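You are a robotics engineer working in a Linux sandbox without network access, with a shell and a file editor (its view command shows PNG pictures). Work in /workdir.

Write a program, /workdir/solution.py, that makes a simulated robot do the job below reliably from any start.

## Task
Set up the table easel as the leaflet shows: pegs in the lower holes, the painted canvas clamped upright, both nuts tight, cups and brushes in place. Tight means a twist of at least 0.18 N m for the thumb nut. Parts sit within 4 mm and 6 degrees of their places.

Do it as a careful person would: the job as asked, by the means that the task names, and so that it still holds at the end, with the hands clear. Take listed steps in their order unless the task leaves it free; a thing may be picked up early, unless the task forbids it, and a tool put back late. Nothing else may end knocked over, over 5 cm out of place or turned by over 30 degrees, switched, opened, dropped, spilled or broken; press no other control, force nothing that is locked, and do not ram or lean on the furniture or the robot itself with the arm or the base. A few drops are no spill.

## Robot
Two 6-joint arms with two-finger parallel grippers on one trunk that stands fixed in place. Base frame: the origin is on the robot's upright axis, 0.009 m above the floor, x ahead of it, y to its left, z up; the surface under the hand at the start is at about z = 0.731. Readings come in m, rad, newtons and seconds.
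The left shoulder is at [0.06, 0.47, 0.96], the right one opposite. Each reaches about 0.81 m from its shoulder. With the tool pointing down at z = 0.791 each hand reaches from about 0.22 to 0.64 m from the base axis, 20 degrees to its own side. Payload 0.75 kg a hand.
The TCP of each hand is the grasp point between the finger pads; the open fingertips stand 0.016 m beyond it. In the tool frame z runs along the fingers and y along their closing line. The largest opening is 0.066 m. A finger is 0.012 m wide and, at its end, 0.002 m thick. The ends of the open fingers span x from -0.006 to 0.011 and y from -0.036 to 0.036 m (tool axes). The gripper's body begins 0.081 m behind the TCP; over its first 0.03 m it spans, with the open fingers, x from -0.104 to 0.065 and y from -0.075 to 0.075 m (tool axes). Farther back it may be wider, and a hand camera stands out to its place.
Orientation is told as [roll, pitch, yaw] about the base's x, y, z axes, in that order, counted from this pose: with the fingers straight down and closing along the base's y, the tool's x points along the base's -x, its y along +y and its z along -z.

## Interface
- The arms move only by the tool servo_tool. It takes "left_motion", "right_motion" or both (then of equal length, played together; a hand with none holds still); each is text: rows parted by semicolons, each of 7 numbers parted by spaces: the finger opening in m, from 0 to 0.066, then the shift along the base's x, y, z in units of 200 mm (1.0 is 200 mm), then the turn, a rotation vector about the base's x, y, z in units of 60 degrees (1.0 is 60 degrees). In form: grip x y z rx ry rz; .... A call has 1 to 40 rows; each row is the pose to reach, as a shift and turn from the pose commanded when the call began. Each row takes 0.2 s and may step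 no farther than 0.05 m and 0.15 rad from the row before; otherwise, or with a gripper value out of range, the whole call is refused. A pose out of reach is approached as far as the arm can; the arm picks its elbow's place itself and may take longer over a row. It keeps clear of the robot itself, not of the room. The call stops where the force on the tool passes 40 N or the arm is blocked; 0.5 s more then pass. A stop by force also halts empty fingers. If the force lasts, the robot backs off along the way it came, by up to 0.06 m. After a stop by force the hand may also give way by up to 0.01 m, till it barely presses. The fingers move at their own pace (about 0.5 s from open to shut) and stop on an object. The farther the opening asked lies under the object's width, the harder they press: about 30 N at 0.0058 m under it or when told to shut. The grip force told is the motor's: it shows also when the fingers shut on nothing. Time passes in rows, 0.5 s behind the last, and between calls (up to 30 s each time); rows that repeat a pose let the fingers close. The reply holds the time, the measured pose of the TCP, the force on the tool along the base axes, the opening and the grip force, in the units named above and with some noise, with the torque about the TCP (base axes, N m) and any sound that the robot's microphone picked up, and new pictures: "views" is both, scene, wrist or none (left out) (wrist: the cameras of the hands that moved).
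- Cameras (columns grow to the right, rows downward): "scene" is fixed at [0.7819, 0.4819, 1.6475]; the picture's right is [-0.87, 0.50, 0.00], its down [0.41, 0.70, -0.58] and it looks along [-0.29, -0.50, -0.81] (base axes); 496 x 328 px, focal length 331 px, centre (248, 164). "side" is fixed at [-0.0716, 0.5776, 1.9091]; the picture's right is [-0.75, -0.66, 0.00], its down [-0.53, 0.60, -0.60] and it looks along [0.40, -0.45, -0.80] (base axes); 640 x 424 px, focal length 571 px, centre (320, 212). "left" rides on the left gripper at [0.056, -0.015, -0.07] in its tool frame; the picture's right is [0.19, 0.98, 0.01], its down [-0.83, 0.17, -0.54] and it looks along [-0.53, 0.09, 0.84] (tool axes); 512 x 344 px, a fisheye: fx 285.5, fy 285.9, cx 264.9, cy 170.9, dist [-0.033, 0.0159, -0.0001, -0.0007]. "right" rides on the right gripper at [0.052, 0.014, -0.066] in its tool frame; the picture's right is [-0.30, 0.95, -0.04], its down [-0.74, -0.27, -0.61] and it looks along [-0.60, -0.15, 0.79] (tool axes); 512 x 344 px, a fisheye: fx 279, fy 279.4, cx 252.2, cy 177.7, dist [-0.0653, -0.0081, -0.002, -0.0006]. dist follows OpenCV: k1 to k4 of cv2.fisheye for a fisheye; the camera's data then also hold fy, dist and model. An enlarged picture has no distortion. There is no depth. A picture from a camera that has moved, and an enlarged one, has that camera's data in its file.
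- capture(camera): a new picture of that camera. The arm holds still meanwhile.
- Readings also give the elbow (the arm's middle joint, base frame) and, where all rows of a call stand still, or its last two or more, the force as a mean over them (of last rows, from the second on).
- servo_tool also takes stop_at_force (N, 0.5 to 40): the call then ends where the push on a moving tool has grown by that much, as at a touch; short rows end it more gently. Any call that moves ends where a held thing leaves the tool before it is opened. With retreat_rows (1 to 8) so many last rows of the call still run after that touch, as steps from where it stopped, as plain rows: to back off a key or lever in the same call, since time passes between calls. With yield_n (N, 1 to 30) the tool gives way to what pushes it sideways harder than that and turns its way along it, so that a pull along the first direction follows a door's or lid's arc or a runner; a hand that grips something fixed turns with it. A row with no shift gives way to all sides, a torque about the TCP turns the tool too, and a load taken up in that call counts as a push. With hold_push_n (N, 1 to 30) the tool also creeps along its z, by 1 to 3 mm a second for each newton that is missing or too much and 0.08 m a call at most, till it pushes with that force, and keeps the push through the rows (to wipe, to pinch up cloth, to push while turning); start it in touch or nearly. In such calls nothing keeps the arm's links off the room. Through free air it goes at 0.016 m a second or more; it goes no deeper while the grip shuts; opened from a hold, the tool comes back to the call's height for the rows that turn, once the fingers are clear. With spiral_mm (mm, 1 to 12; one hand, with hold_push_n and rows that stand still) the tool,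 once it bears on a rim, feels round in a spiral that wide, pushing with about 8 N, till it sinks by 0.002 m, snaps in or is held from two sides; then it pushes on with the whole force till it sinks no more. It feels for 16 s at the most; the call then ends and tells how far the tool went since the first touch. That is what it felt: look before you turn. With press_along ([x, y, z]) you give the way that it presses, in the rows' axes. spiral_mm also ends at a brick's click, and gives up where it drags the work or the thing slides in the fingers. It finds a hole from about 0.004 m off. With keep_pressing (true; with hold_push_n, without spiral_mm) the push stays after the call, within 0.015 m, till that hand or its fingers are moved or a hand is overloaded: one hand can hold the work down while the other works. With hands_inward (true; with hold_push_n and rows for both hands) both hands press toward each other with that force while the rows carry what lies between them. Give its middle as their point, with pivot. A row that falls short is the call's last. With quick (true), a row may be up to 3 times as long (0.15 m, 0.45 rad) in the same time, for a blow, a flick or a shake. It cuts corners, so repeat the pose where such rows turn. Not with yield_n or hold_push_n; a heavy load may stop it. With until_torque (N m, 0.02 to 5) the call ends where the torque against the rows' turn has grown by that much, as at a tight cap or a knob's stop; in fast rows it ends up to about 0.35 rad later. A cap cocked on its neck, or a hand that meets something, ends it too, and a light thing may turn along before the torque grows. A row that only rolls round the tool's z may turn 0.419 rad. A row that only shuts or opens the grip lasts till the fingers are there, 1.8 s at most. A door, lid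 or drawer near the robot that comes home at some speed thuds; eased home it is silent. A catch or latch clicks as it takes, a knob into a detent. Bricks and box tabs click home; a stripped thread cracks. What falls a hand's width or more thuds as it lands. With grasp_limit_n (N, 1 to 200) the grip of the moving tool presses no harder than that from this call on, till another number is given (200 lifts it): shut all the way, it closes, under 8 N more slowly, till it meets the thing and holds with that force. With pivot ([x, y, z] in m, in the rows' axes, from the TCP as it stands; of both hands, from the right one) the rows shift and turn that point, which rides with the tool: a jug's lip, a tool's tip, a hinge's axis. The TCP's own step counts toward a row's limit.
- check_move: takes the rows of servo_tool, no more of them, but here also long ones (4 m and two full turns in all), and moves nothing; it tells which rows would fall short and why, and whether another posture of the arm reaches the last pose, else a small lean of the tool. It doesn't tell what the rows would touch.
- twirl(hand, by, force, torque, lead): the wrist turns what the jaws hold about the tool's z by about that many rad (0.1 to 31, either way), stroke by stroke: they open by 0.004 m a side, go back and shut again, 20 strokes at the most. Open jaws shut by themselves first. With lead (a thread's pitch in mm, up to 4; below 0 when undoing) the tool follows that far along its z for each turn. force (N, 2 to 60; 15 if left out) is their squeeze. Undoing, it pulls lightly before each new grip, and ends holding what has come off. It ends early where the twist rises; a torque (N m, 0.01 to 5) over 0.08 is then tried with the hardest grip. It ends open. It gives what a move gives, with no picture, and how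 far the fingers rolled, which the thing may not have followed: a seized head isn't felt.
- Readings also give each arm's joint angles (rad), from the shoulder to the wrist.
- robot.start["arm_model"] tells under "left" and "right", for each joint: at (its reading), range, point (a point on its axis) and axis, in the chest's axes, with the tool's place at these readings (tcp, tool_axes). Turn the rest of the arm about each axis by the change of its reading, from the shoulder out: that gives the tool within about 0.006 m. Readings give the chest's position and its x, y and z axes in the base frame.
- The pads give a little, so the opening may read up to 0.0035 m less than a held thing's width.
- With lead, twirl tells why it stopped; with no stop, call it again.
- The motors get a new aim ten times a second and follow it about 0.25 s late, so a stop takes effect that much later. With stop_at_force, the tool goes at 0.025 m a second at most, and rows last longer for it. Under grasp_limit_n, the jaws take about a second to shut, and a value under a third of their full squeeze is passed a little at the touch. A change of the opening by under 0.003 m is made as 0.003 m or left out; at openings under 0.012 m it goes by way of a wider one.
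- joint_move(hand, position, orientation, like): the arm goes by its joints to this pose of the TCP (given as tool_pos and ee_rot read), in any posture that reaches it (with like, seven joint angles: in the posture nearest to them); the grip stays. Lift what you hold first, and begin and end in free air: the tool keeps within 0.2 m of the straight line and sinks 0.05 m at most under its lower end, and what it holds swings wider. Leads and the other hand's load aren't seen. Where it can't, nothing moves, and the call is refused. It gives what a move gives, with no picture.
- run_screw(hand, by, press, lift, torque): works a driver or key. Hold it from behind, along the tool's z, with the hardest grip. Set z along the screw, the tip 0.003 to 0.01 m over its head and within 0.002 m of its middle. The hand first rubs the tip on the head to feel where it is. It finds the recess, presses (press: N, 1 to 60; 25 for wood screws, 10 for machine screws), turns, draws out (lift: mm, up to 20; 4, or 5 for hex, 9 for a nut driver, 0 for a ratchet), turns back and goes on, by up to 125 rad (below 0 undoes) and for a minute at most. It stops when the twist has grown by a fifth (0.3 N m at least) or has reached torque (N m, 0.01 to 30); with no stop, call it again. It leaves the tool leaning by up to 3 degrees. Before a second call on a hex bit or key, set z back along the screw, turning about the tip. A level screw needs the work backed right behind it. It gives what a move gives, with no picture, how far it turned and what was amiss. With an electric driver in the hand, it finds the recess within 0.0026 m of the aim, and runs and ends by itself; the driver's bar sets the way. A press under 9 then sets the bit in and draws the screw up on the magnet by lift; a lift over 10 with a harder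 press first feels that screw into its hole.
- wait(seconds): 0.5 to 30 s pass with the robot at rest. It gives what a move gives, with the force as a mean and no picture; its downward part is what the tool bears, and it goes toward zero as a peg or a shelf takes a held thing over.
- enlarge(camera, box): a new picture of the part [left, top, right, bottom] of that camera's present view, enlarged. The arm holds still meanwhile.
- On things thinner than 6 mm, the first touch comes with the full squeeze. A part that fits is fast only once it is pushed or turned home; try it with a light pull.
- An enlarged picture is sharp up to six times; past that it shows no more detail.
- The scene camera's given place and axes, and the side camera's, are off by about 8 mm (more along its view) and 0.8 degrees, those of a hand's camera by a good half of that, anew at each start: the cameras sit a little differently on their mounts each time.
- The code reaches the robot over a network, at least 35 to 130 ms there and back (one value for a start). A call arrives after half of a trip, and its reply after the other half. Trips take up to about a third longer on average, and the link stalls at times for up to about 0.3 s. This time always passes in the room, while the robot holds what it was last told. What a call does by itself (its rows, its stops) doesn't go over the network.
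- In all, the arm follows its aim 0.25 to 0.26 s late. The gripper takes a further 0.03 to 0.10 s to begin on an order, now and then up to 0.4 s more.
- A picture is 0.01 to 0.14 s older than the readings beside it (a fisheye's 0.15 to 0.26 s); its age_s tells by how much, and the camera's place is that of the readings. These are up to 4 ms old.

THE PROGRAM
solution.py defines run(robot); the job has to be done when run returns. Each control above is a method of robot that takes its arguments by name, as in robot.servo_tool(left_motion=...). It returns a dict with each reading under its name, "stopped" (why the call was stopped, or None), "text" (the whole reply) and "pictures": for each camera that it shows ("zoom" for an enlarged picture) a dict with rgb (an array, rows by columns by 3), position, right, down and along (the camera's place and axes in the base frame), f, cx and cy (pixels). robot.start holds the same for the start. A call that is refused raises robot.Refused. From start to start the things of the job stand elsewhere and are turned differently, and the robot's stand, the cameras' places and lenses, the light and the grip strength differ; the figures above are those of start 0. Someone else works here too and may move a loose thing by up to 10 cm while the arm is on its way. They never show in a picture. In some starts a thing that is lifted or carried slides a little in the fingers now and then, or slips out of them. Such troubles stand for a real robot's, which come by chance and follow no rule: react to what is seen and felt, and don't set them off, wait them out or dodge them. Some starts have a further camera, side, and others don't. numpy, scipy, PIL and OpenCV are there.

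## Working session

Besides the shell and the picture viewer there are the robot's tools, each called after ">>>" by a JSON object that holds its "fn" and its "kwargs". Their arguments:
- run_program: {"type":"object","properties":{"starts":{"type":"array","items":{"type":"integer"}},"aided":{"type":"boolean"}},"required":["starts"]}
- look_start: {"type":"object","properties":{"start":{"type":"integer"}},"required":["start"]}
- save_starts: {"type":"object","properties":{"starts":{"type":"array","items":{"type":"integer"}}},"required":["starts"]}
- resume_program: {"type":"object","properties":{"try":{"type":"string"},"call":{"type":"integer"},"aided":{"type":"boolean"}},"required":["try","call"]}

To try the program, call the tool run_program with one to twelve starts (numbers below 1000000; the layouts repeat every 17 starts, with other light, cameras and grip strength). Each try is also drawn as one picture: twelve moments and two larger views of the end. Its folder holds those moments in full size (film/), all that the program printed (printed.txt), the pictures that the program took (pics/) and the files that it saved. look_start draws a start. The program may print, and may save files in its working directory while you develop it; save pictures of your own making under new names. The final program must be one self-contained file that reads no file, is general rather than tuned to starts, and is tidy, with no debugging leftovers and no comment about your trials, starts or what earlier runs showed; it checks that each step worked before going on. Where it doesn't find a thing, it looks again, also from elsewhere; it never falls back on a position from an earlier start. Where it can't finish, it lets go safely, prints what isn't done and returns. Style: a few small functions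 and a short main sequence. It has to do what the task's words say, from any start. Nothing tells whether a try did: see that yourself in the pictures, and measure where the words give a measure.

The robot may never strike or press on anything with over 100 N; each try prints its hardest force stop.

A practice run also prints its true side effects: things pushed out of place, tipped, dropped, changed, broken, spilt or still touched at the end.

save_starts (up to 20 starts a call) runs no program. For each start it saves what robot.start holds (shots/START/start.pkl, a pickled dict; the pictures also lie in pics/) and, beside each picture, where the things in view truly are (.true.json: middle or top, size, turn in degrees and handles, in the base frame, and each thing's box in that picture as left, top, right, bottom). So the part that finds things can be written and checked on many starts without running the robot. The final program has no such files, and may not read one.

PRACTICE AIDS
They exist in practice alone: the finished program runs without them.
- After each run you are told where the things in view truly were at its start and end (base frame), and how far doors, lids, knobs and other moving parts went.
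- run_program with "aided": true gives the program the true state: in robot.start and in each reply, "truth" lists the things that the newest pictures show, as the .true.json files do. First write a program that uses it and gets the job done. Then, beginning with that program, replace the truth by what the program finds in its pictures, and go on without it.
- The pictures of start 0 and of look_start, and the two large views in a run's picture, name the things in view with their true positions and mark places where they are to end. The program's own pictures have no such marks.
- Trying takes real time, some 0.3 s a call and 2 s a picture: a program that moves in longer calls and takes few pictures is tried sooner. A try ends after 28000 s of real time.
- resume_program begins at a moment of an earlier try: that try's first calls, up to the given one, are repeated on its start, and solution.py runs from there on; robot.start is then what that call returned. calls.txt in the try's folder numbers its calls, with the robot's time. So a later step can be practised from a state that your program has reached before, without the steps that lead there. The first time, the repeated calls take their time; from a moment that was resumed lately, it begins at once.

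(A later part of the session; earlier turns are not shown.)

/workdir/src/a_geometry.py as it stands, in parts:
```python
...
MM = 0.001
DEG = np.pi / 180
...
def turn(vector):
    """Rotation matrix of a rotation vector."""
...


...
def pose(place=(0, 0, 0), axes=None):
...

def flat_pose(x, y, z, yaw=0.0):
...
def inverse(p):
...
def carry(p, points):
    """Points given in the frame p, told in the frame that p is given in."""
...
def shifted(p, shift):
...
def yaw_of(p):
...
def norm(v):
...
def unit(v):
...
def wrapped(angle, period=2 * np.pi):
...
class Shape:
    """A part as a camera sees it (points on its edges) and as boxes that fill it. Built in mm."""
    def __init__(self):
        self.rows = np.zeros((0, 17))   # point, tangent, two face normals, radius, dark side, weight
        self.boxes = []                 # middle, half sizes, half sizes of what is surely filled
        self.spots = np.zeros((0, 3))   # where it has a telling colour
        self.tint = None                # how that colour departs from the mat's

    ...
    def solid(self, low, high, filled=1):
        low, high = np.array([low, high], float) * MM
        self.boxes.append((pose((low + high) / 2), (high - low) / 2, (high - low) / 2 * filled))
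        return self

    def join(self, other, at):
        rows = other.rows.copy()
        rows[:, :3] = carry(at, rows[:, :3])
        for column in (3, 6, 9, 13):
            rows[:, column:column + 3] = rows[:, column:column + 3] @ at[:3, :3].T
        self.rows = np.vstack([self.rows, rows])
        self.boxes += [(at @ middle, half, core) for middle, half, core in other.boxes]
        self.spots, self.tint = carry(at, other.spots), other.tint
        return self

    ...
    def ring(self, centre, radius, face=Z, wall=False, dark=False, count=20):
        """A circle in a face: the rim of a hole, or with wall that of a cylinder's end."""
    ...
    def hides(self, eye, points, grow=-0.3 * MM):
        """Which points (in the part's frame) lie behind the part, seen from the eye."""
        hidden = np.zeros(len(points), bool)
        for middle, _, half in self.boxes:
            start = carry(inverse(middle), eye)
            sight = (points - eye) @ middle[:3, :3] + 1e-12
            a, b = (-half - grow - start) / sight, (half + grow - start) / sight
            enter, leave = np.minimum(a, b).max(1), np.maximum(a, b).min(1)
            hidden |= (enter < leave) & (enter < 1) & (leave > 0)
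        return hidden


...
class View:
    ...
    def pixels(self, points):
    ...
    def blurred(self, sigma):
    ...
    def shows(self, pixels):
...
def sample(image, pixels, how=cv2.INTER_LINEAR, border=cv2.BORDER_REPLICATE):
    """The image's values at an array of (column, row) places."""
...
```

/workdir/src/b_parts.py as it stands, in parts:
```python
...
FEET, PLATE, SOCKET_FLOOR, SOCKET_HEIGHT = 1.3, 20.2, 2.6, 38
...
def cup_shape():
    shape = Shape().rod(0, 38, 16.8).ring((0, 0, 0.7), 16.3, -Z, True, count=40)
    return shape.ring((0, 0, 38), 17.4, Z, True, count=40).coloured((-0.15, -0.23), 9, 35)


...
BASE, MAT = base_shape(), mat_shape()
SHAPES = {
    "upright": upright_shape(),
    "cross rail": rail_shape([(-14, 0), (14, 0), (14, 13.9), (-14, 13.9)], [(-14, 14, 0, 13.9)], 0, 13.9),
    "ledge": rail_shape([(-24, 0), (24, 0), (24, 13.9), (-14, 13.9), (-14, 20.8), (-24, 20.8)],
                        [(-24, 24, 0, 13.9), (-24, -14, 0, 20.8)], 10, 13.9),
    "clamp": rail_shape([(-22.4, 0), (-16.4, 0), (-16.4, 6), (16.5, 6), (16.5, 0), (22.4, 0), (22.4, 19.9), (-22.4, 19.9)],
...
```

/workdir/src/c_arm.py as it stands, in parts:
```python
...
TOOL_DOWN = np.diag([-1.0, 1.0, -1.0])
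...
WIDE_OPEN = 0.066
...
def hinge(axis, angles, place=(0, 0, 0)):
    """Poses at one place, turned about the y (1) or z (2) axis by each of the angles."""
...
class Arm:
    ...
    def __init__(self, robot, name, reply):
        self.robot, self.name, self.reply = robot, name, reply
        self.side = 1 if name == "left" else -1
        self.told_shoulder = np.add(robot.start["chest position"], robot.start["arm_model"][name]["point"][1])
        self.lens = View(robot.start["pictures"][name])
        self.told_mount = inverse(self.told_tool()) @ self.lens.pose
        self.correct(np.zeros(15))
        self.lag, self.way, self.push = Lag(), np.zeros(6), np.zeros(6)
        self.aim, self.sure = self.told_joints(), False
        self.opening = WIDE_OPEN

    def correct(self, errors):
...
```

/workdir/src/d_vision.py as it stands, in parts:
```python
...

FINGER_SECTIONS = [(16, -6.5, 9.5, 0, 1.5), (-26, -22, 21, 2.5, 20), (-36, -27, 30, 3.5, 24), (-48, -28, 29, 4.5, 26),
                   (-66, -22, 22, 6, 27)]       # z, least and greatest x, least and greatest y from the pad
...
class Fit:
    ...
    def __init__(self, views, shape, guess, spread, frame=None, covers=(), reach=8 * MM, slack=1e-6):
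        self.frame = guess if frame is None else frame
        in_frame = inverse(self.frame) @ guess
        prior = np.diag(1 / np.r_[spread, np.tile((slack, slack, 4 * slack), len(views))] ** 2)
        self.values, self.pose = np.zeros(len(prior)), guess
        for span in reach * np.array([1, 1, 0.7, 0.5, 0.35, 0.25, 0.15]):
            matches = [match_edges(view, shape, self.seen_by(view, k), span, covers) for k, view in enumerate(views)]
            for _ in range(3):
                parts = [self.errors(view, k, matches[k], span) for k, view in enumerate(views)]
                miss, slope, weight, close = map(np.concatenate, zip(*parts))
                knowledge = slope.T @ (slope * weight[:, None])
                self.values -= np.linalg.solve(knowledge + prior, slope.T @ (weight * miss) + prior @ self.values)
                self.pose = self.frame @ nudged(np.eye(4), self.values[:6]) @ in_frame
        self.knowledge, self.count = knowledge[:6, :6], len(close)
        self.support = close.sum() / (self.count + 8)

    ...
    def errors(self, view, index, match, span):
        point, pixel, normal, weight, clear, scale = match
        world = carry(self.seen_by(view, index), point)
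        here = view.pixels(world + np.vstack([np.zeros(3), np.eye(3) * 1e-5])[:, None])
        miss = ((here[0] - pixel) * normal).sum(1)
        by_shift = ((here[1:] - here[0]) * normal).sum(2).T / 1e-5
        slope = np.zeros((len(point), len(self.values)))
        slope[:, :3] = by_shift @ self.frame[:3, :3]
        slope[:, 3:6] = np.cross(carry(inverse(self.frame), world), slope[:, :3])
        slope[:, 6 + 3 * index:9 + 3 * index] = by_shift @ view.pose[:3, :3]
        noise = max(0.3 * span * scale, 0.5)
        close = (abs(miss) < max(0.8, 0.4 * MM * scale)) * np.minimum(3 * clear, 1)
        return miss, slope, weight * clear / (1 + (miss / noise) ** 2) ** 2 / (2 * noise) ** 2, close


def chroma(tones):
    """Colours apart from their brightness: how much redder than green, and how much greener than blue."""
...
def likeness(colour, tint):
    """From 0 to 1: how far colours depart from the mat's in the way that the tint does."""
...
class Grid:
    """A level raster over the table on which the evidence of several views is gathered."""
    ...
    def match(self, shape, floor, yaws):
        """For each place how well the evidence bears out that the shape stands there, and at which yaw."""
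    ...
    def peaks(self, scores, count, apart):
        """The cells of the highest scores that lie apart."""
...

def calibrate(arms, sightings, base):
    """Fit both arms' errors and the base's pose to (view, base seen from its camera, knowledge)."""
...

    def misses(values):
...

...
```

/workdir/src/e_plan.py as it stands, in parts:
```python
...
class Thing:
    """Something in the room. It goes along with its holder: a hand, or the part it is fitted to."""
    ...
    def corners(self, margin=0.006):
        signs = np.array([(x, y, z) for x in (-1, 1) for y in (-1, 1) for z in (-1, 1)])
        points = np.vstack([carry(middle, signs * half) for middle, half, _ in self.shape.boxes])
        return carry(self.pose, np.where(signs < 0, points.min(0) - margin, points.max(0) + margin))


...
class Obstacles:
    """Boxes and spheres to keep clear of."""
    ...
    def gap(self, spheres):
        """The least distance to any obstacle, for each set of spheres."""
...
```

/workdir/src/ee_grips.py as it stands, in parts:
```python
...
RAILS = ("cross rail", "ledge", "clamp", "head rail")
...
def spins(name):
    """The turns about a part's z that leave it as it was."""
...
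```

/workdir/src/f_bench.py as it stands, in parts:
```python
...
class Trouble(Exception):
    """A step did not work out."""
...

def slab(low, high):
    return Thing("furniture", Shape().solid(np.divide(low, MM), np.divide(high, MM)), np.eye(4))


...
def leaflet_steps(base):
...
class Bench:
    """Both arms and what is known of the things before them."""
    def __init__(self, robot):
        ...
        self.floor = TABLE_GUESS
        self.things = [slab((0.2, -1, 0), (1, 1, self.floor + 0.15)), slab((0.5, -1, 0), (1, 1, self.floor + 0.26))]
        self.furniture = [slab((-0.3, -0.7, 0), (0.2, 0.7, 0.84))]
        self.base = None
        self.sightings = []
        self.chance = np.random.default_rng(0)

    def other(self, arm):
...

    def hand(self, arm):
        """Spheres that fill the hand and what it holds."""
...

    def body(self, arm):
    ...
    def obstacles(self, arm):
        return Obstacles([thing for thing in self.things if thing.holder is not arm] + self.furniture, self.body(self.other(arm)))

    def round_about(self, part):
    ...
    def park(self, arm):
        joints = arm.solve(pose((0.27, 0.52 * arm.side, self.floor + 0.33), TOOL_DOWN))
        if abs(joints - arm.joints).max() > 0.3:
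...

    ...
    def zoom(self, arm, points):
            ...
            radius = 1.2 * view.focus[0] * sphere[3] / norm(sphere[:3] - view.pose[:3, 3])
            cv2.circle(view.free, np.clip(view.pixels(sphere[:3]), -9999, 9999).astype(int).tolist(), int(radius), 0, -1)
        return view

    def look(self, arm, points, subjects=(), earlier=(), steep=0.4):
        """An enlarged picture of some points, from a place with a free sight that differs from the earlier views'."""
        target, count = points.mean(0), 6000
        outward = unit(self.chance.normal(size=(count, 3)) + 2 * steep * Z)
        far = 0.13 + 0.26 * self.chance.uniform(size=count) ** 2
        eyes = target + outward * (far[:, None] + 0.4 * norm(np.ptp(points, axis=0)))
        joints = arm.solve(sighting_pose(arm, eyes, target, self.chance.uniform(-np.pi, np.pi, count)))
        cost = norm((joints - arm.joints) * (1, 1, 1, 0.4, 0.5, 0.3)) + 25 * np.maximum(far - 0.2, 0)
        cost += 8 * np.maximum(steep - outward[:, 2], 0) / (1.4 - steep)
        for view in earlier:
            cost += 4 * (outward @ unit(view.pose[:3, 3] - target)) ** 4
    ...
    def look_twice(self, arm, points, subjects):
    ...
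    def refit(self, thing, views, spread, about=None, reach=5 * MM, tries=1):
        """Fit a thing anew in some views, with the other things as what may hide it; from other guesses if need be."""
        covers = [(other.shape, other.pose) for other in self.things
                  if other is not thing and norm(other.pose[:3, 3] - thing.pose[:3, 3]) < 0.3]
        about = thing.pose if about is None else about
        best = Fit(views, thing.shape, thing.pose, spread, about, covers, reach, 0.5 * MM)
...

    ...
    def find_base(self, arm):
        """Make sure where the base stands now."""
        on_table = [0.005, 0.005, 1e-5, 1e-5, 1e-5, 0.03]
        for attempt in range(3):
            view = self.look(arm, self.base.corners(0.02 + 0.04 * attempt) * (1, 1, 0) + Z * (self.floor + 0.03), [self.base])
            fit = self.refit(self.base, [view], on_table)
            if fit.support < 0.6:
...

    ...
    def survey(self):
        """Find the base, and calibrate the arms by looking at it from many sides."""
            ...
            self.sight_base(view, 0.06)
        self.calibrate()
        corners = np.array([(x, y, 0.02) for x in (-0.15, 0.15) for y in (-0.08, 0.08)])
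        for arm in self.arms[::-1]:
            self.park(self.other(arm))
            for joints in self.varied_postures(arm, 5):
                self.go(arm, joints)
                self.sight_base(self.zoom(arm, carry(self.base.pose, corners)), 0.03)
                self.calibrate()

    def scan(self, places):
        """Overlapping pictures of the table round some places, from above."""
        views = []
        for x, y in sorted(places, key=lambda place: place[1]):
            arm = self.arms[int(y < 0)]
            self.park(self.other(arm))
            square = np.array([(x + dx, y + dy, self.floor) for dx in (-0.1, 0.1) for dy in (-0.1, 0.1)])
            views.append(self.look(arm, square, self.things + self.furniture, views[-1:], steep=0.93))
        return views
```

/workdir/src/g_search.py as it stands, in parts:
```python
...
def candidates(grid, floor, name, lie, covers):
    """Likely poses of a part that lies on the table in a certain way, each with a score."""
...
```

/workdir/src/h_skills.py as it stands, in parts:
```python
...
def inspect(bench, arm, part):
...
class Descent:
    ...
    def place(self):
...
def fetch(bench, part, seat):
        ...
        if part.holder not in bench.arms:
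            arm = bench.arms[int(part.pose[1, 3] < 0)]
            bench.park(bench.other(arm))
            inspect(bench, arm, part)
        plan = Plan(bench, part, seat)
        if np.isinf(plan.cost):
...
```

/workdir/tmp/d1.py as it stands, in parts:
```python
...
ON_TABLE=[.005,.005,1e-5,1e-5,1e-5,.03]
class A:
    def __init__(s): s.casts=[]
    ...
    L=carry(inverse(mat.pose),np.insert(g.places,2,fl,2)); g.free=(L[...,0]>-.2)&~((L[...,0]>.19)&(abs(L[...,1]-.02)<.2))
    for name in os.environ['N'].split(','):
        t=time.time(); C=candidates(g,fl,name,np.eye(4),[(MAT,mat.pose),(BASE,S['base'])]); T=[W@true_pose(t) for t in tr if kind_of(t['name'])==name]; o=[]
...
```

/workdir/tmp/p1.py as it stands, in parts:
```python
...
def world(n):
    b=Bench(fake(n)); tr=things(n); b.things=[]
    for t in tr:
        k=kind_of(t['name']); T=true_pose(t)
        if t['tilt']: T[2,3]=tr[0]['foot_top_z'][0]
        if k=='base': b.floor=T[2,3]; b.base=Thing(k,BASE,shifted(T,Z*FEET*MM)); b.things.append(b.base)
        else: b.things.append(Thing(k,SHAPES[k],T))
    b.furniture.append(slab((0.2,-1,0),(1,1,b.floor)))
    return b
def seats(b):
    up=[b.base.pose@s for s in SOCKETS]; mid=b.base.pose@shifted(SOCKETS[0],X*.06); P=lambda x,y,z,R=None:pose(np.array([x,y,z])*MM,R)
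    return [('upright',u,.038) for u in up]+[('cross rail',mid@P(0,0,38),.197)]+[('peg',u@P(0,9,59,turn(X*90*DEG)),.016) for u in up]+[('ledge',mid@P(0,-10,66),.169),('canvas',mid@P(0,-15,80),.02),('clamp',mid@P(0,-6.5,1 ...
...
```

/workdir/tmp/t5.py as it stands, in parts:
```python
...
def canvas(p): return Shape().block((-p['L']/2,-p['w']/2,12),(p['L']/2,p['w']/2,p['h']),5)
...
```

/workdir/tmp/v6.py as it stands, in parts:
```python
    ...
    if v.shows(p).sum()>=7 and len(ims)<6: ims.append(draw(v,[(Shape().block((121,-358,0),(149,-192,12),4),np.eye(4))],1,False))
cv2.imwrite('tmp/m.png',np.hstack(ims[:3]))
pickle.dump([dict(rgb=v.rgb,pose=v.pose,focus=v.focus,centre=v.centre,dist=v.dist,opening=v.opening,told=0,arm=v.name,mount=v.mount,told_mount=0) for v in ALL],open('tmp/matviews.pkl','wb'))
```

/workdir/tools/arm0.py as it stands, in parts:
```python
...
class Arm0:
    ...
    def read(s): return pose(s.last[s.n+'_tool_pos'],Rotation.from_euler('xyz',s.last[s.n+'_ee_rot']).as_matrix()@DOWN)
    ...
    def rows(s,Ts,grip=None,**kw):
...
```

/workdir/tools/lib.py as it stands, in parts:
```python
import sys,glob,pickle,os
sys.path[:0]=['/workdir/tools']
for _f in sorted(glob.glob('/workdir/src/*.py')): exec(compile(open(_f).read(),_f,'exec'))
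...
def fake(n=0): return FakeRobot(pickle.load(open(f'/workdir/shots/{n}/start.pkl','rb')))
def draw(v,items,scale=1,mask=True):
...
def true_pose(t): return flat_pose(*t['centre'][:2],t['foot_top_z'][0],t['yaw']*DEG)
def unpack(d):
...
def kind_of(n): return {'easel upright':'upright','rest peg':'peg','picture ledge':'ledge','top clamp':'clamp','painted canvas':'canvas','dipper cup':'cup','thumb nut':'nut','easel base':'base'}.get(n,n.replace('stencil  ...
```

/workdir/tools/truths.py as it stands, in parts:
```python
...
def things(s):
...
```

```bash
cd /workdir && cat > tmp/d2.py <<'E'
s=open('tmp/d1.py').read(); s=s[:s.index("    for name in os")]
s=s.replace("class A:","""_F=Fit; LAST=[]
class Fit(_F):
    def __init__(s,views,*a): _F.__init__(s,views,*a); LAST.append((views,s,a[1]))
class A:""")
exec(s+'''
    LAST.clear(); C=candidates(g,fl,'upright',np.eye(4),[(MAT,mat.pose),(BASE,S['base'])]); T=[W@true_pose(t) for t in tr if 'upri' in t['name']]
    print([(x[:2,3]/MM,yaw_of(x)/DEG) for x in T])
    for vs,f,gu in LAST[:6]: print(gu[:2,3]/MM,round(yaw_of(gu)/DEG),f.pose[:3,3]/MM,round(yaw_of(f.pose)/DEG),round(f.support,2),f.count)
    vs,f,gu=LAST[0 if '25' in d else 2]
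    OUT=globals().setdefault('OUT',[]); OUT.append(np.hstack([cv2.resize(draw(v,[(SHAPES['upright'],f.pose)]),(440,440)) for v in vs]))
''')
cv2.imwrite('tmp/m.png',np.vstack(OUT).clip(0,255).astype(np.uint8))
E
python tmp/d2.py runs/036_start{25,28}
```

```text
runs/036_start25 mat 0.75 3451 [ 0.23 -0.49  0.   -0.   -0.   -0.12] 1.0
[(array([574.56, -30.16]), np.float64(87.32734966873538)), (array([ 568.36, -170.2 ]), np.float64(-95.6726496736524))]
[575.79 -28.47] 105 [574.48 -26.54 748.58] 103 0.44 996
[575.79 -28.47] -165 [577.26 -26.88 750.38] -164 0.32 1091
[ 571.79 -170.47] 75 [ 569.12 -169.98  748.38] 83 0.84 1410
[ 571.79 -170.47] 165 [ 571.35 -170.5   750.92] 166 0.45 1404
[ 551.79 -164.47] 150 [ 550.92 -163.97  750.17] 150 0.36 1461
[ 551.79 -164.47] -120 [ 553.6  -164.23  750.02] -120 0.36 1469
runs/036_start28 mat 0.74 4505 [ 0.59 -0.26  0.   -0.   -0.   -0.07] 1.0
[(array([584.72,  -8.65]), np.float64(78.38172094746427)), (array([ 579.68, -151.68]), np.float64(-89.61828931023544))]
[583.92  -8.27] 90 [583.88  -8.39 740.19] 80 0.81 1805
[583.92  -8.27] 180 [584.21  -5.55 742.87] -177 0.56 1563
[ 569.92 -152.27] 90 [ 569.5  -152.55  740.74] 90 0.5 1364
[ 569.92 -152.27] 180 [ 568.4  -149.57  742.62] 178 0.46 1302
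[ 601.92 -328.27] 90 [ 602.74 -328.14  742.42] 90 0.34 447
[ 601.92 -328.27] 180 [ 600.04 -328.76  741.83] -180 0.36 475
```

View /workdir/tmp/m.png

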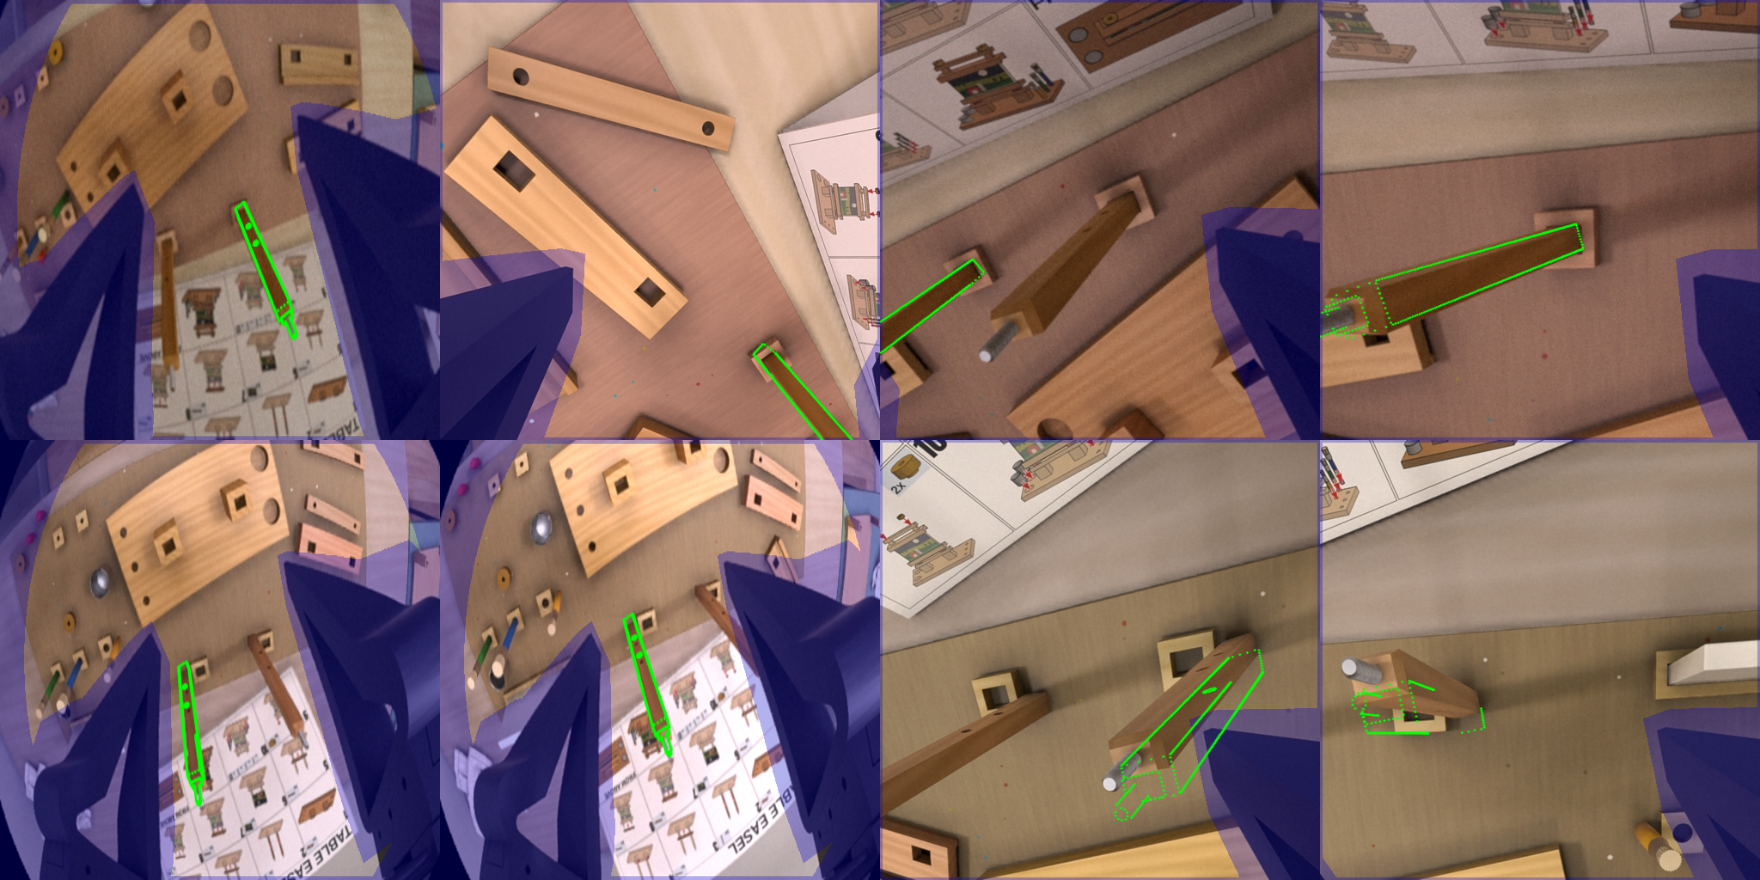

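```bash
cd /workdir && cat > tmp/d2.py <<'E'
s=open('tmp/d1.py').read(); s=s[:s.index("    for name in os")]
s=s.replace("class A:","""_F=Fit; LAST=[]
class Fit(_F):
    def __init__(s,views,*a): _F.__init__(s,views,*a); LAST.append((views,s,a[1]))
class A:""")
exec(s+'''
    LAST.clear(); C=candidates(g,fl,'cup',np.eye(4),[(MAT,mat.pose),(BASE,S['base'])]); row=[]
    for vs,f,gu in LAST[:2]:
      print(f.pose[:3,2],(f.pose[2,3]-fl)/MM)
      for v in vs[1:]:
        c=v.pixels(carry(f.pose,Z*.02)); k=v.focus[0]/norm(f.pose[:3,3]-v.pose[:3,3])*.034*3; im=np.pad(draw(v,[(SHAPES['cup'],f.pose)],3,False),((400,400),(400,400),(0,0))); c=c*3+400
        row.append(cv2.resize(im[int(c[1]-k):int(c[1]+k),int(c[0]-k):int(c[0]+k)],(280,280)))
    OUT=globals().setdefault('OUT',[]); OUT.append(np.hstack(row))
''')
cv2.imwrite('tmp/m.png',np.vstack(OUT).clip(0,255).astype(np.uint8))
E
python tmp/d2.py runs/036_start{24,32}
```

```text
runs/036_start24 mat 0.8 3348 [-0.02  0.16 -0.    0.    0.   -0.07] 0.9
[ 0.03 -0.06  1.  ] 0.008934441526831094
[-0.01  0.03  1.  ] -2.6005510989023373
runs/036_start32 mat 0.67 4536 [ 0.39  0.36  0.    0.   -0.   -0.07] 1.0
[-0.03  0.01  1.  ] -1.0597757626376048
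[ 0.02 -0.03  1.  ] 0.21900950462083735
```

View /workdir/tmp/m.png

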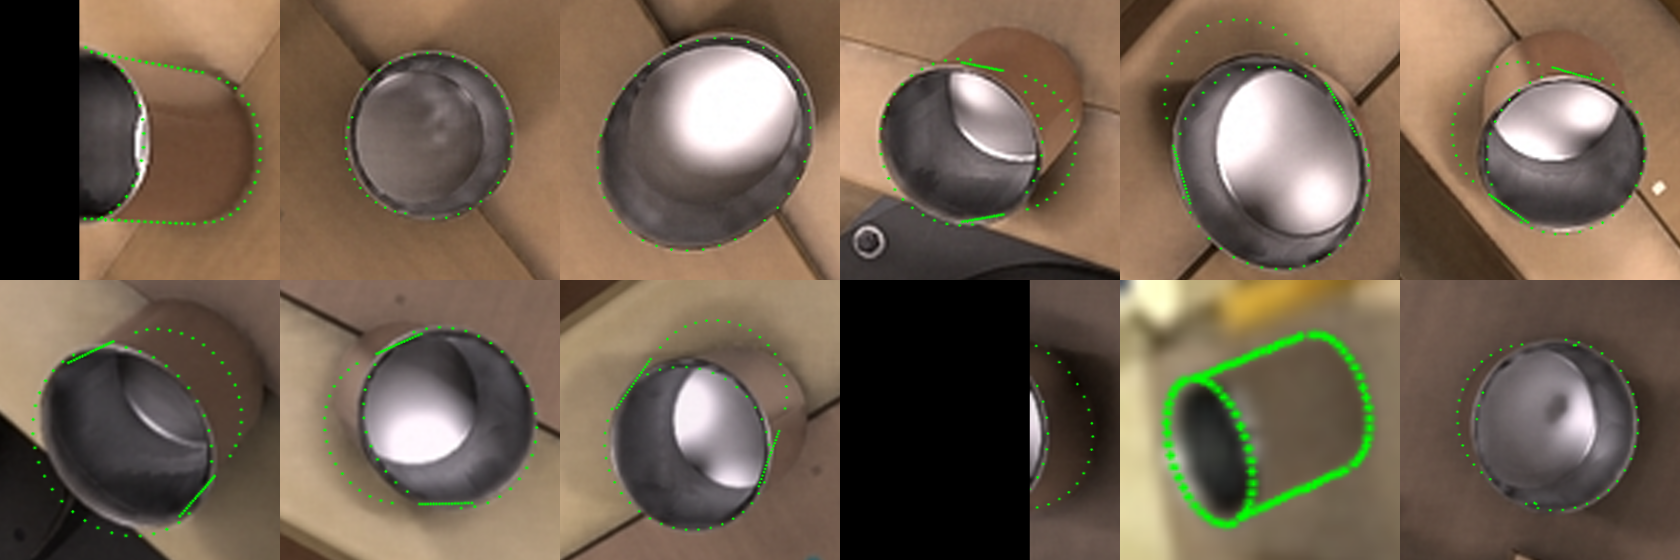

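```bash
cd /workdir && python - <<'E'
import re
def edit(p,*pairs):
    s=open(p).read()
    for a,b in pairs:
        assert a in s,(p,a)
        s=s.replace(a,b)
    open(p,'w').write(s)
open('tools/ed.py','w').write('''def edit(p,*pairs):
    p='/workdir/'+p; s=open(p).read()
    for a,b in pairs:
        assert a in s,(p,a)
        s=s.replace(a,b)
    open(p,'w').write(s)
def between(p,a,b,new):
    p='/workdir/'+p; s=open(p).read(); i=s.index(a); j=s.index(b,i+1) if b else len(s)
    open(p,'w').write(s[:i]+new+s[j:])
''')
edit('src/a_geometry.py',
("        self.boxes = []                 # middle, half sizes, half sizes of what is surely filled\n","        self.boxes = []                 # middle and half sizes of boxes that hold it\n        self.cores = []                 # the same of boxes that it fills\n"),
("        self.boxes.append((pose((low + high) / 2), (high - low) / 2, (high - low) / 2 * filled))\n","        self.boxes.append((pose((low + high) / 2), (high - low) / 2))\n        self.cores.append((pose((low + high) / 2), (high - low) / 2 * filled))\n"),
("        self.boxes += [(at @ middle, half, core) for middle, half, core in other.boxes]\n","        self.boxes += [(at @ middle, half) for middle, half in other.boxes]\n        self.cores += [(at @ middle, half) for middle, half in other.cores]\n"),
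("for middle, _, half in self.boxes:","for middle, half in self.cores:"))
edit('src/e_plan.py',("for middle, half, _ in","for middle, half in"))
edit('src/b_parts.py',("    return shape.ring((0, 0, 38), 17.4","""    shape.ring((0, 0, 1.5), 15.3, count=40)
    shape.cores = [(flat_pose(0, 0, 19 * MM, angle) @ pose(X * 15.9 * MM), np.array([0.5, 4.5, 19]) * MM)
                   for angle in np.arange(12) * 30 * DEG]
    return shape.ring((0, 0, 38), 17.4"""))
edit('src/c_arm.py',("        self.opening = WIDE_OPEN\n","        self.opening, self.casts = WIDE_OPEN, []\n"))
E
cat > tmp/d2.py <<'E'
s=open('tmp/d1.py').read(); s=s[:s.index("    for name in os")]
exec(s+'''
    for t in tr:
      if 'cup' in t['name'] and not t['tilt']:
        at=W@true_pose(t); vs=[v for v in V[:21] if v.shows(v.pixels(carry(at,[Z*.03])))[0]]; f=Fit(vs,SHAPES['cup'],at,[.005,.005,.0005,1e-3,1e-3,1e-3]); R=[]
        for r in np.arange(14,16.6,.25):
            ff=Fit(vs,Shape().ring((0,0,1.5),r,count=60),f.pose,[.0003,.0003,.002,1e-3,1e-3,1e-3],covers=[],reach=1.5*MM); R.append((round(ff.support,2),r,round(1.5+ff.values[2]/MM,1)))
        R2=[(round(Fit(vs,Shape().ring((0,0,38),r,count=60),f.pose,[.0003,.0003,.0002,1e-3,1e-3,1e-3],reach=1*MM).support,2),r) for r in np.arange(15.5,18.6,.25)]
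        print(round(f.support,2),np.array(max(R)),np.array(max(R2)))
''')
E
python tmp/d2.py runs/036_start{21,24,25,28,29}
```

```text
runs/036_start21 mat 0.77 4850 [0.54 0.67 0.   0.   0.   0.06] 1.0
0.59 [ 0.6  14.75  2.8 ] [ 0.78 17.  ]
0.54 [ 0.58 16.25 -0.2 ] [ 0.65 16.75]
runs/036_start24 mat 0.8 3348 [-0.02  0.16 -0.    0.    0.   -0.07] 0.9
0.67 [ 0.67 15.75  1.4 ] [ 0.77 17.5 ]
runs/036_start25 mat 0.75 3451 [ 0.23 -0.49  0.   -0.   -0.   -0.12] 0.9
0.59 [ 0.55 16.25  1.2 ] [ 0.59 17.25]
0.48 [ 0.55 16.25  0.8 ] [ 0.56 17.  ]
runs/036_start28 mat 0.74 4505 [ 0.59 -0.26  0.   -0.   -0.   -0.07] 1.0
0.49 [ 0.56 15.25  2.  ] [ 0.62 17.25]
0.51 [ 0.58 15.25  1.5 ] [ 0.57 18.  ]
runs/036_start29 mat 0.69 3865 [ 0.48 -0.25  0.   -0.   -0.   -0.15] 0.9
0.52 [ 0.49 15.    0.9 ] [ 0.74 17.  ]
0.58 [ 0.6 16.5 -0.7] [ 0.7 16.5]
```

```bash
cd /workdir && cat > src/g_search.py <<'E'


# ---------------------------------------------------------------- finding the parts

SURE, LIKELY = 0.7, 0.5         # scores of a fit


def colouring(views, shape, at):
    """From 0 to 1: whether the views show a shape's colour where it would be."""
    if shape.tint is None:
        return 1
    seen = []
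    for view in views:
        pixels = view.pixels(carry(at, shape.spots))
        seen += list(likeness(chroma(sample(view.blurred(1), pixels[view.shows(pixels)])) - view.cast, shape.tint))
    return min(1.7 * sum(seen) / (len(seen) + 1), 1)


def lies(name):
    """The ways a part can rest on a level top, the usual one first."""
    rolls = {"upright": (0, 90), "canvas": (0, 90), "ledge": (0, 90, 180, 270), "clamp": (0, 90, 180, 270),
             "peg": (0, 105, 180), "nut": (0, 90, 180), "cup": (0, 90, 180)}.get(name, (0, 90))
    poses = [pose(axes=turn(X * roll * DEG)) for roll in rolls] + [hinge(1, np.pi / 2)] * (name == "upright")
    return [shifted(at, -Z * carry(at, SHAPES[name].rows[:, :3])[:, 2].min() * (at[2, 2] < 1)) for at in poses]


def best_views(views, thing, count=4):
    points = carry(thing.pose, thing.shape.rows[::5, :3])
    detail = [view.shows(view.pixels(points)).mean() * view.focus[0] / norm(points[0] - view.pose[:3, 3]) for view in views]
    return [views[k] for k in np.argsort(detail)[-count:]]


def judge(bench, thing, views, tries):
    """Fit a thing to the views, and tell how well they bear it out."""
    tilt = 0.15 if thing.name in ("nut", "cup") else 0.012
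    about = pose(carry(thing.pose, thing.shape.spots.mean(0)) if thing.shape.tint else thing.pose[:3, 3])
    fit = bench.refit(thing, views, [0.004, 0.004, 0.002, tilt, tilt, 0.03 if thing.name in RAILS + ("canvas",) else 0.15], about, tries=tries)
    thing.pose = fit.pose
    return fit.support * fit.count / (fit.count + 10) * colouring(views, thing.shape, fit.pose)


def likeliest(bench, grid, name, ways):
    """The best match for a part among the free places of a grid: its score and the part."""
    places = np.insert(grid.places, [2, 2], [bench.floor + 0.011, 0], 2)
    free = Obstacles(bench.things + bench.furniture[1:]).gap(places[..., None, :]) > 4 * MM
    free &= carry(inverse(bench.mat.pose), places[..., :3])[..., 0] > -0.205
    found = []
    for lie in ways:
        lying = Shape().join(SHAPES[name], lie)
        period = 360 / len(spins(name)) if abs(lie[2, 2]) > 0.9 else 360
        scores, yaws = grid.match(lying, bench.floor, np.arange(0, period, min(15, 0.3 / norm(lying.rows[:, :2]).max())) * DEG)
        for cell in grid.peaks(scores * free, 3, 0.02):
            for spin in {"ledge": (0, 180), "clamp": (0, 180), "upright": (0, 90)}.get(name, (0,)):
                thing = Thing(name, SHAPES[name], flat_pose(*grid.places[cell], bench.floor, yaws[cell] + spin * DEG) @ lie)
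                found.append((judge(bench, thing, best_views(grid.views, thing), 1) + 0.3 * scores[cell], thing))
    thing = max(found, key=lambda entry: entry[0])[1]
    return judge(bench, thing, best_views(grid.views, thing), 10), thing


def turn_face_forward(canvas, views):
    """The painted face is the one that is not plain."""
    vote = 0
    for view in views:
        facing_side = unit(carry(inverse(canvas.pose), view.pose[:3, 3]))[1]
        face = np.mgrid[-66:67:4, 6:7, 20:93:4].reshape(3, -1).T * (1, np.sign(facing_side), 1) * MM
        pixels = view.pixels(carry(canvas.pose, face))
        colours = chroma(sample(view.blurred(1), pixels[view.shows(pixels)]))
        if len(colours) and abs(facing_side) > 0.2:
            vote += facing_side * len(colours) * np.sign(np.median(norm(colours - np.median(colours, 0))) - 0.07)
    if vote > 0:
        canvas.pose = canvas.pose @ hinge(2, np.pi)


def search(bench, names, views, middle, span, any_way=False):
    """Add the named parts to the bench where the views show them; look closer where in doubt. Tells the rest."""
    grid, missing = Grid(views, middle[:2] - span, middle[:2] + span, 2 * MM), []
    for name in names:
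        score, thing = likeliest(bench, grid, name, lies(name)[:None if any_way else 1])
        bench.things.append(thing)
        if 0.25 < score < SURE:
            score = judge(bench, thing, bench.look_twice(bench.arm_for(thing), thing.corners(0.015), [thing]), 10)
        if score < LIKELY:
            missing.append(bench.things.pop().name)
        elif name == "canvas":
            turn_face_forward(thing, views)
    return missing


def scan_table(bench):
    places = [carry(bench.mat.pose, (x, y, 0))[:2] for y in np.linspace(-0.42, 0.36, 6) for x in (-0.14, 0, 0.14)]
    return bench.scan(places)


def take_stock(bench, names):
    """Find the loose parts, the large ones first. Those that stay hidden are looked for again when they are needed."""
    names = sorted(names, key=lambda name: -sum(half.prod() for _, half in SHAPES[name].boxes))
    views = [view for view, _, _ in bench.sightings]
    for any_way in (False, True):
        if names:
            views += scan_table(bench)
            names = search(bench, names, views, bench.mat.pose[:3, 3], (0.3, 0.56), any_way)
    bench.unexplored = []
E
python - <<'E'
import sys; sys.path.insert(0,'/workdir/tools')
from ed import *
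edit('src/a_geometry.py',("        self.tint = None  ","        self.blunt = 0.4 * MM           # how far its edges may seem to lie from these\n        self.tint = None  "))
edit('src/b_parts.py',("    shape.ring((0, 0, 1.5), 15.3, count=40)\n","    shape.ring((0, 0, 1.3), 15.7, count=40).blunt = 0.8 * MM\n"))
edit('src/d_vision.py',("0.4 * MM * scale","self.blunt * scale"),("self.frame = guess if frame is None else frame","self.frame, self.blunt = guess if frame is None else frame, shape.blunt"),
("def calibrate(",'''def search_mat(views, floor):
    grid = Grid(views, (0.1, -0.7), (0.85, 0.7), 4 * MM)
    scores, yaws = grid.match(MAT, floor, np.arange(-20, 20, 0.5) * DEG)
    cell = grid.peaks(scores, 1, 0)[0]
    return Fit(views, MAT, flat_pose(*grid.places[cell], floor, yaws[cell]), ON_TABLE)


def calibrate('''),
("FINGER_SECTIONS = ","ON_TABLE = [0.005, 0.005, 1e-5, 1e-5, 1e-5, 0.03]\nFINGER_SECTIONS = "))
edit('src/f_bench.py',
('''def slab(low, high):
    return Thing("furniture", Shape().solid(np.divide(low, MM), np.divide(high, MM)), np.eye(4))
''','''def slab(low, high, at=np.eye(4)):
    return Thing("furniture", Shape().solid(np.divide(low, MM), np.divide(high, MM)), at)


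def surroundings(mat):
    """What stands round the mat: the table, the wall, a cloth and the leaflet."""
    return [slab((-0.21, -0.7, -0.3), (0.7, 0.9, -0.006), mat), slab((-0.8, -1, -0.3), (0.7, -0.65, 1), mat),
            slab((0.16, -0.7, -0.1), (0.45, -0.42, 0.1), mat),
            slab((0, -0.2, -0.1), (0.2, 0.27, 0.31), mat @ hinge(1, 25 * DEG, (0.185, 0, -0.006)))]
'''),
('''        self.things = [slab((0.2, -1, 0), (1, 1, self.floor + 0.15)), slab((0.5, -1, 0), (1, 1, self.floor + 0.26))]
''','''        self.unexplored = [slab((0.2, -1, 0), (1, 1, self.floor + 0.15)), slab((0.5, -1, 0), (1, 1, self.floor + 0.26)),
                           slab((0.15, -1, 0), (1, -0.56, 2))]
'''),
('''        self.base = None
        self.sightings = []
''','''        self.base = self.mat = None
        self.things, self.sightings = [], []
'''),
('''        return Obstacles([thing for thing in self.things if thing.holder is not arm] + self.furniture, self.body(self.other(arm)))
''','''        things = [thing for thing in self.things if thing.holder is not arm]
        return Obstacles(things + self.furniture + self.unexplored, self.body(self.other(arm)))
'''),
('''    def hand(self, arm):''','''    def arm_for(self, thing):
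        """The arm on a thing's side, with the other one out of its way."""
        arm = self.arms[int(thing.pose[1, 3] < 0)]
        self.park(self.other(arm))
        return arm

    def hand(self, arm):'''),
("pose((0.27, 0.52 * arm.side, self.floor + 0.33), TOOL_DOWN)","pose((0.27, 0.04 + 0.48 * arm.side, self.floor + 0.34), TOOL_DOWN)"),
('''int(radius), 0, -1)
        return view
''','''int(radius), 0, -1)
        if self.mat:
            self.balance(view)
        return view

    def balance(self, view):
        """Take the mat's colour, as this camera shows it, as the view's measure for colours."""
        pixels = view.pixels(carry(self.mat.pose, np.mgrid[-160:161:8, -390:391:8, 0:1].reshape(3, -1).T * MM))
        pixels = pixels[view.shows(pixels)]
        if len(pixels) > 300:
            view.arm.casts.append(np.median(chroma(sample(view.blurred(1), pixels)), 0))
        view.cast = np.median(view.arm.casts or [view.cast], 0)
'''),
("        on_table = [0.005, 0.005, 1e-5, 1e-5, 1e-5, 0.03]\n",""),("on_table)","ON_TABLE)"),
('''        covers = [(other.shape, other.pose) for other in self.things
                  if other is not thing and norm(other.pose[:3, 3] - thing.pose[:3, 3]) < 0.3]
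''','''        covers = [(other.shape, other.pose) for other in self.things
                  if other is not thing and norm(other.pose[:3, 3] - thing.pose[:3, 3]) < 0.3] + [(MAT, shifted(self.mat.pose, -Z * 2 * MM))]
'''),
('''                self.calibrate()

    def scan''','''                self.calibrate()
        self.furnish([view for view, _, _ in self.sightings])

    def furnish(self, views):
        fit = search_mat(views, self.floor)
        if fit.support < 0.4:
            raise Trouble("the project board is not to be seen")
        self.mat, self.things = Thing("mat", MAT, fit.pose), [self.base]
        self.furniture = [self.mat] + self.furniture + surroundings(fit.pose)
        self.unexplored = [slab((-0.2, -0.6, 0), (0.4, 0.5, 0.125), fit.pose), slab((0.02, -0.2, 0), (0.4, 0.25, 0.24), fit.pose)]
        for view in views * 2:
            self.balance(view)

    def scan'''),
('''        for x, y in sorted(places, key=lambda place: place[1]):
            arm = self.arms[int(y < 0)]
            self.park(self.other(arm))
            square = np.array([(x + dx, y + dy, self.floor) for dx in (-0.1, 0.1) for dy in (-0.1, 0.1)])
            views.append(self.look(arm, square, self.things + self.furniture, views[-1:], steep=0.93))
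''','''        for place in sorted(places, key=lambda place: -place[1]):
            square = slab((-0.11, -0.11, 0), (0.11, 0.11, 0), pose((*place, self.floor + 0.02)))
            views.append(self.look(self.arm_for(square), square.corners(0), self.things + self.furniture, views[-1:], steep=0.93))
'''))
edit('src/h_skills.py',('''            arm = bench.arms[int(part.pose[1, 3] < 0)]
            bench.park(bench.other(arm))
            inspect(bench, arm, part)
''','''            inspect(bench, bench.arm_for(part), part)
'''))
E
cat > tmp/d3.py <<'E'
exec(open('/workdir/tools/lib.py').read())
def stock(d):
    S=pickle.load(open(f'{d}/survey.pkl','rb')); V=[unpack(v) for v in S['views']]; Wv=[unpack(v[0]) for v in S['sight']]
    b=Bench(fake(0)); b.base=Thing('base',BASE,S['base']); b.floor=S['base'][2,3]-FEET*MM
    for v in V+Wv: v.arm=b.arms[v.name=='right']
    b.furnish(Wv); c0=[np.median(a.casts,0) for a in b.arms]
    for a in b.arms: a.casts=[]
    for v in V+V: b.balance(v)
    print(c0,[np.median(a.casts,0) for a in b.arms])
    return S,b,V+Wv
if __name__=='__main__':
  _l=likeliest
  def likeliest(b,g,name,ways):
    t=time.time(); s,th=_l(b,g,name,ways); T=[(W@true_pose(t),t) for t in tr if kind_of(t['name'])==name]; at=th.pose
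    e=min([(round(norm(at[:2,3]-x[:2,3])/MM),round(abs(wrapped(yaw_of(at)-yaw_of(x),2*np.pi/len(spins(name))))/DEG),t['tilt']) for x,t in T])
    print(f' {name[:6]} {s:.2f}'+(f' {e}' if e[0]>7 or e[1]>8 or e[2] else '')+(f' T{np.arccos(at[2,2])/DEG:.0f}' if at[2,2]<.998 else ''),end=';'); return max(s,SURE) if s>.45 else 0,th
  for d in sys.argv[1:]:
    S,b,V=stock(d); tr=S['truth']; W=shifted(S['base'],-Z*FEET*MM)@inverse(true_pose(tr[0])); t=time.time()
    names=sorted([s.name for s in leaflet_steps(b.base)], key=lambda name: -sum(half.prod() for _, half in SHAPES[name].boxes))
    print(search(b,names,V,b.mat.pose[:3,3],(.3,.56)),d,round(time.time()-t),[round(yaw_of(t.pose)/DEG) for t in b.things if t.name=='canvas'])
E
python tmp/d3.py runs/036_start{21,29,32} > tmp/o1 & python tmp/d3.py runs/036_start{24,25,28}; wait; cat tmp/o1
```

```text
[array([0.28, 0.41], dtype=float32), array([0.28, 0.36], dtype=float32)] [array([0.25, 0.28], dtype=float32), array([0.25, 0.29], dtype=float32)]
 canvas 0.83 (3, 180, 0); ledge 0.94; clamp 0.96; cross  0.93; uprigh 0.87; uprigh 0.88; cup 0.87; cup 0.78 (6, 6, 20) T20; head r 0.93; blue b 0.93; green  0.92; yellow 0.87; nut 0.86 (128, 0, 7); nut 0.86 (4, 1, 7) T7; peg 0.84; peg 0.60;[] runs/036_start24 23 [88]
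[array([0.34, 0.21], dtype=float32), array([0.32, 0.24], dtype=float32)] [array([0.31, 0.15], dtype=float32), array([0.32, 0.16], dtype=float32)]
 canvas 0.56 (1, 180, 0); ledge 0.95; clamp 0.89; cross  0.92; uprigh 0.84; uprigh 0.77; cup 0.81; cup 0.71; head r 0.86; blue b 0.79; green  0.84; yellow 0.84; nut 0.76; nut 0.75 (131, 3, 0); peg 0.77; peg 0.85;[] runs/036_start25 22 [87]
[array([0.19, 0.36], dtype=float32), array([0.22, 0.35], dtype=float32)] [array([0.18, 0.31], dtype=float32), array([0.18, 0.3 ], dtype=float32)]
 canvas 0.90; ledge 0.95; clamp 0.94; cross  0.96; uprigh 0.83; uprigh 0.54 (10, 75, 0); cup 0.75; cup 0.74; head r 0.91; blue b 0.71; green  0.86; yellow 0.83; nut 0.83; nut 0.56 (149, 3, 0); peg 0.85; peg 0.87;[] runs/036_start28 25 [84]
[array([0.31, 0.28], dtype=float32), array([0.27, 0.27], dtype=float32)] [array([0.32, 0.24], dtype=float32), array([0.25, 0.22], dtype=float32)]
 canvas 0.79; ledge 0.89; clamp 0.96; cross  0.88; uprigh 0.81; uprigh 0.74; cup 0.74; cup 0.74; head r 0.89; blue b 0.80; green  0.90; yellow 0.86; nut 0.82 (244, 7, 0); nut 0.84; peg 0.88; peg 0.84;[] runs/036_start21 23 [96]
[array([0.27, 0.36], dtype=float32), array([0.34, 0.36], dtype=float32)] [array([0.26, 0.27], dtype=float32), array([0.33, 0.29], dtype=float32)]
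 canvas 0.89; ledge 0.87; clamp 0.94; cross  0.91; uprigh 0.85; uprigh 0.76; cup 0.76; cup 0.71; head r 0.58 (1, 0, 4); blue b 0.88; green  0.71; yellow 0.86; nut 0.77 (4, 1, 30) T30; nut 0.29 (20, 7, 30) T4; peg 0.83; peg 0.81;['nut'] runs/036_start29 26 [90]
[array([0.22, 0.21], dtype=float32), array([0.22, 0.21], dtype=float32)] [array([0.21, 0.16], dtype=float32), array([0.21, 0.15], dtype=float32)]
 canvas 0.66 (1, 180, 0); ledge 0.96; clamp 0.95; cross  0.91; uprigh 0.86; uprigh 0.82; cup 0.74; cup 0.80 (5, 4, 15) T15; head r 0.88; blue b 0.78; green  0.84; yellow 0.86; nut 0.84 (299, 6, 7); nut 0.84 (2, 1, 7) T7; peg 0.88; peg 0.87;[] runs/036_start32 24 [95]
```

```bash
cd /workdir && grep -v -E "STATE|moved" runs/032_start0/log.txt | tail -12 | cut -c1-200; grep -v -E "STATE|moved" runs/033_start0/log.txt | cut -c1-200; ls runs/032_start0/*.pkl
```

```text
   nut [-1.88  2.19  3.44]
12 True w 25.8 11.5 Tz -0.004 Ta 0.134 [-4.7  1.6 -1.2] [-2.32  2.05 10.31] 1331.2
13 True w 26.4 11.7 Tz 0.011 Ta 0.118 [-4.5  1.8 -0.1] [-2.19  1.45  9.13] 1343.9
14 True w 26.1 11.1 Tz 0.027 Ta 0.094 [-4.2  1.8  0.8] [-2.61  1.19 10.18] 1356.5
15 True w 26.1 11.0 Tz -0.031 Ta 0.07 [-3.8  2.   0.6] [-2.03  2.22  9.65] 1369.5
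   nut [-1.85  2.17  5.22]
16 True w 26.1 11.7 Tz 0.044 Ta 0.083 [-4.2  2.3 -0.2] [-2.65  1.89  9.18] 1382.6
17 True w 25.8 10.7 Tz 0.005 Ta 0.129 [-3.8  1.6 -0.1] [-2.64  1.87  9.3 ] 1395.3
18 True w 26.4 12.0 Tz 0.024 Ta 0.112 [-4.4  2.4 -0.1] [-1.85  2.19  8.22] 1407.8
19 True w 25.8 11.6 Tz 0.025 Ta 0.082 [-3.6  2.2 -0.2] [-2.79  1.74  8.74] 1420.8
   nut [-1.82  2.43  5.35]
[-1.94 -0.28  5.82]
0 True w 26.4 11.0 Tz -0.063 Ta 0.193 [-5.   2.5  0.4] [-0.61  0.74  7.15] [  -0.38   -0.2  -104.46]
   nut [-1.2   1.98  0.4 ]
1 True w 25.8 11.9 Tz -0.095 Ta 0.267 [-4.9  1.5  0.2] [-1.43  0.86  7.35] [  -0.54   -0.01 -104.67]
   nut [-1.38  2.07  0.5 ]
2 True w 25.8 10.3 Tz -0.079 Ta 0.224 [-5.   1.9  0.2] [-2.08  1.11  7.62] [  -0.4    -0.17 -104.63]
   nut [-1.25  2.22  0.4 ]
3 True w 25.2 12.0 Tz -0.126 Ta 0.269 [-4.1  4.   0.1] [-6.89  6.55  8.74] [  -0.39   -0.02 -103.73]
   nut [-1.76  2.23  0.49]
CALL 883 servo_tool  [('stopped', 'stopped in row 10 (left hand): the held thing left the tool; the commanded pose is now the measured one'), ('time_s', 1495.7), ("left joints allow a turn about the t
4 False w 0.0 0.1 Tz 0.026 Ta -0.016 [ 2.1 -1.2  0.1] [-4.18  2.92  6.77] [ -0.69   0.14 -47.18]
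   nut [-1.59  2.4  -0.82]
[-2.16  3.5  -1.54]
runs/032_start0/state_k11.pkl
runs/032_start0/state_k15.pkl
runs/032_start0/state_k19.pkl
runs/032_start0/state_k3.pkl
runs/032_start0/state_k7.pkl
runs/032_start0/state_ready.pkl
```

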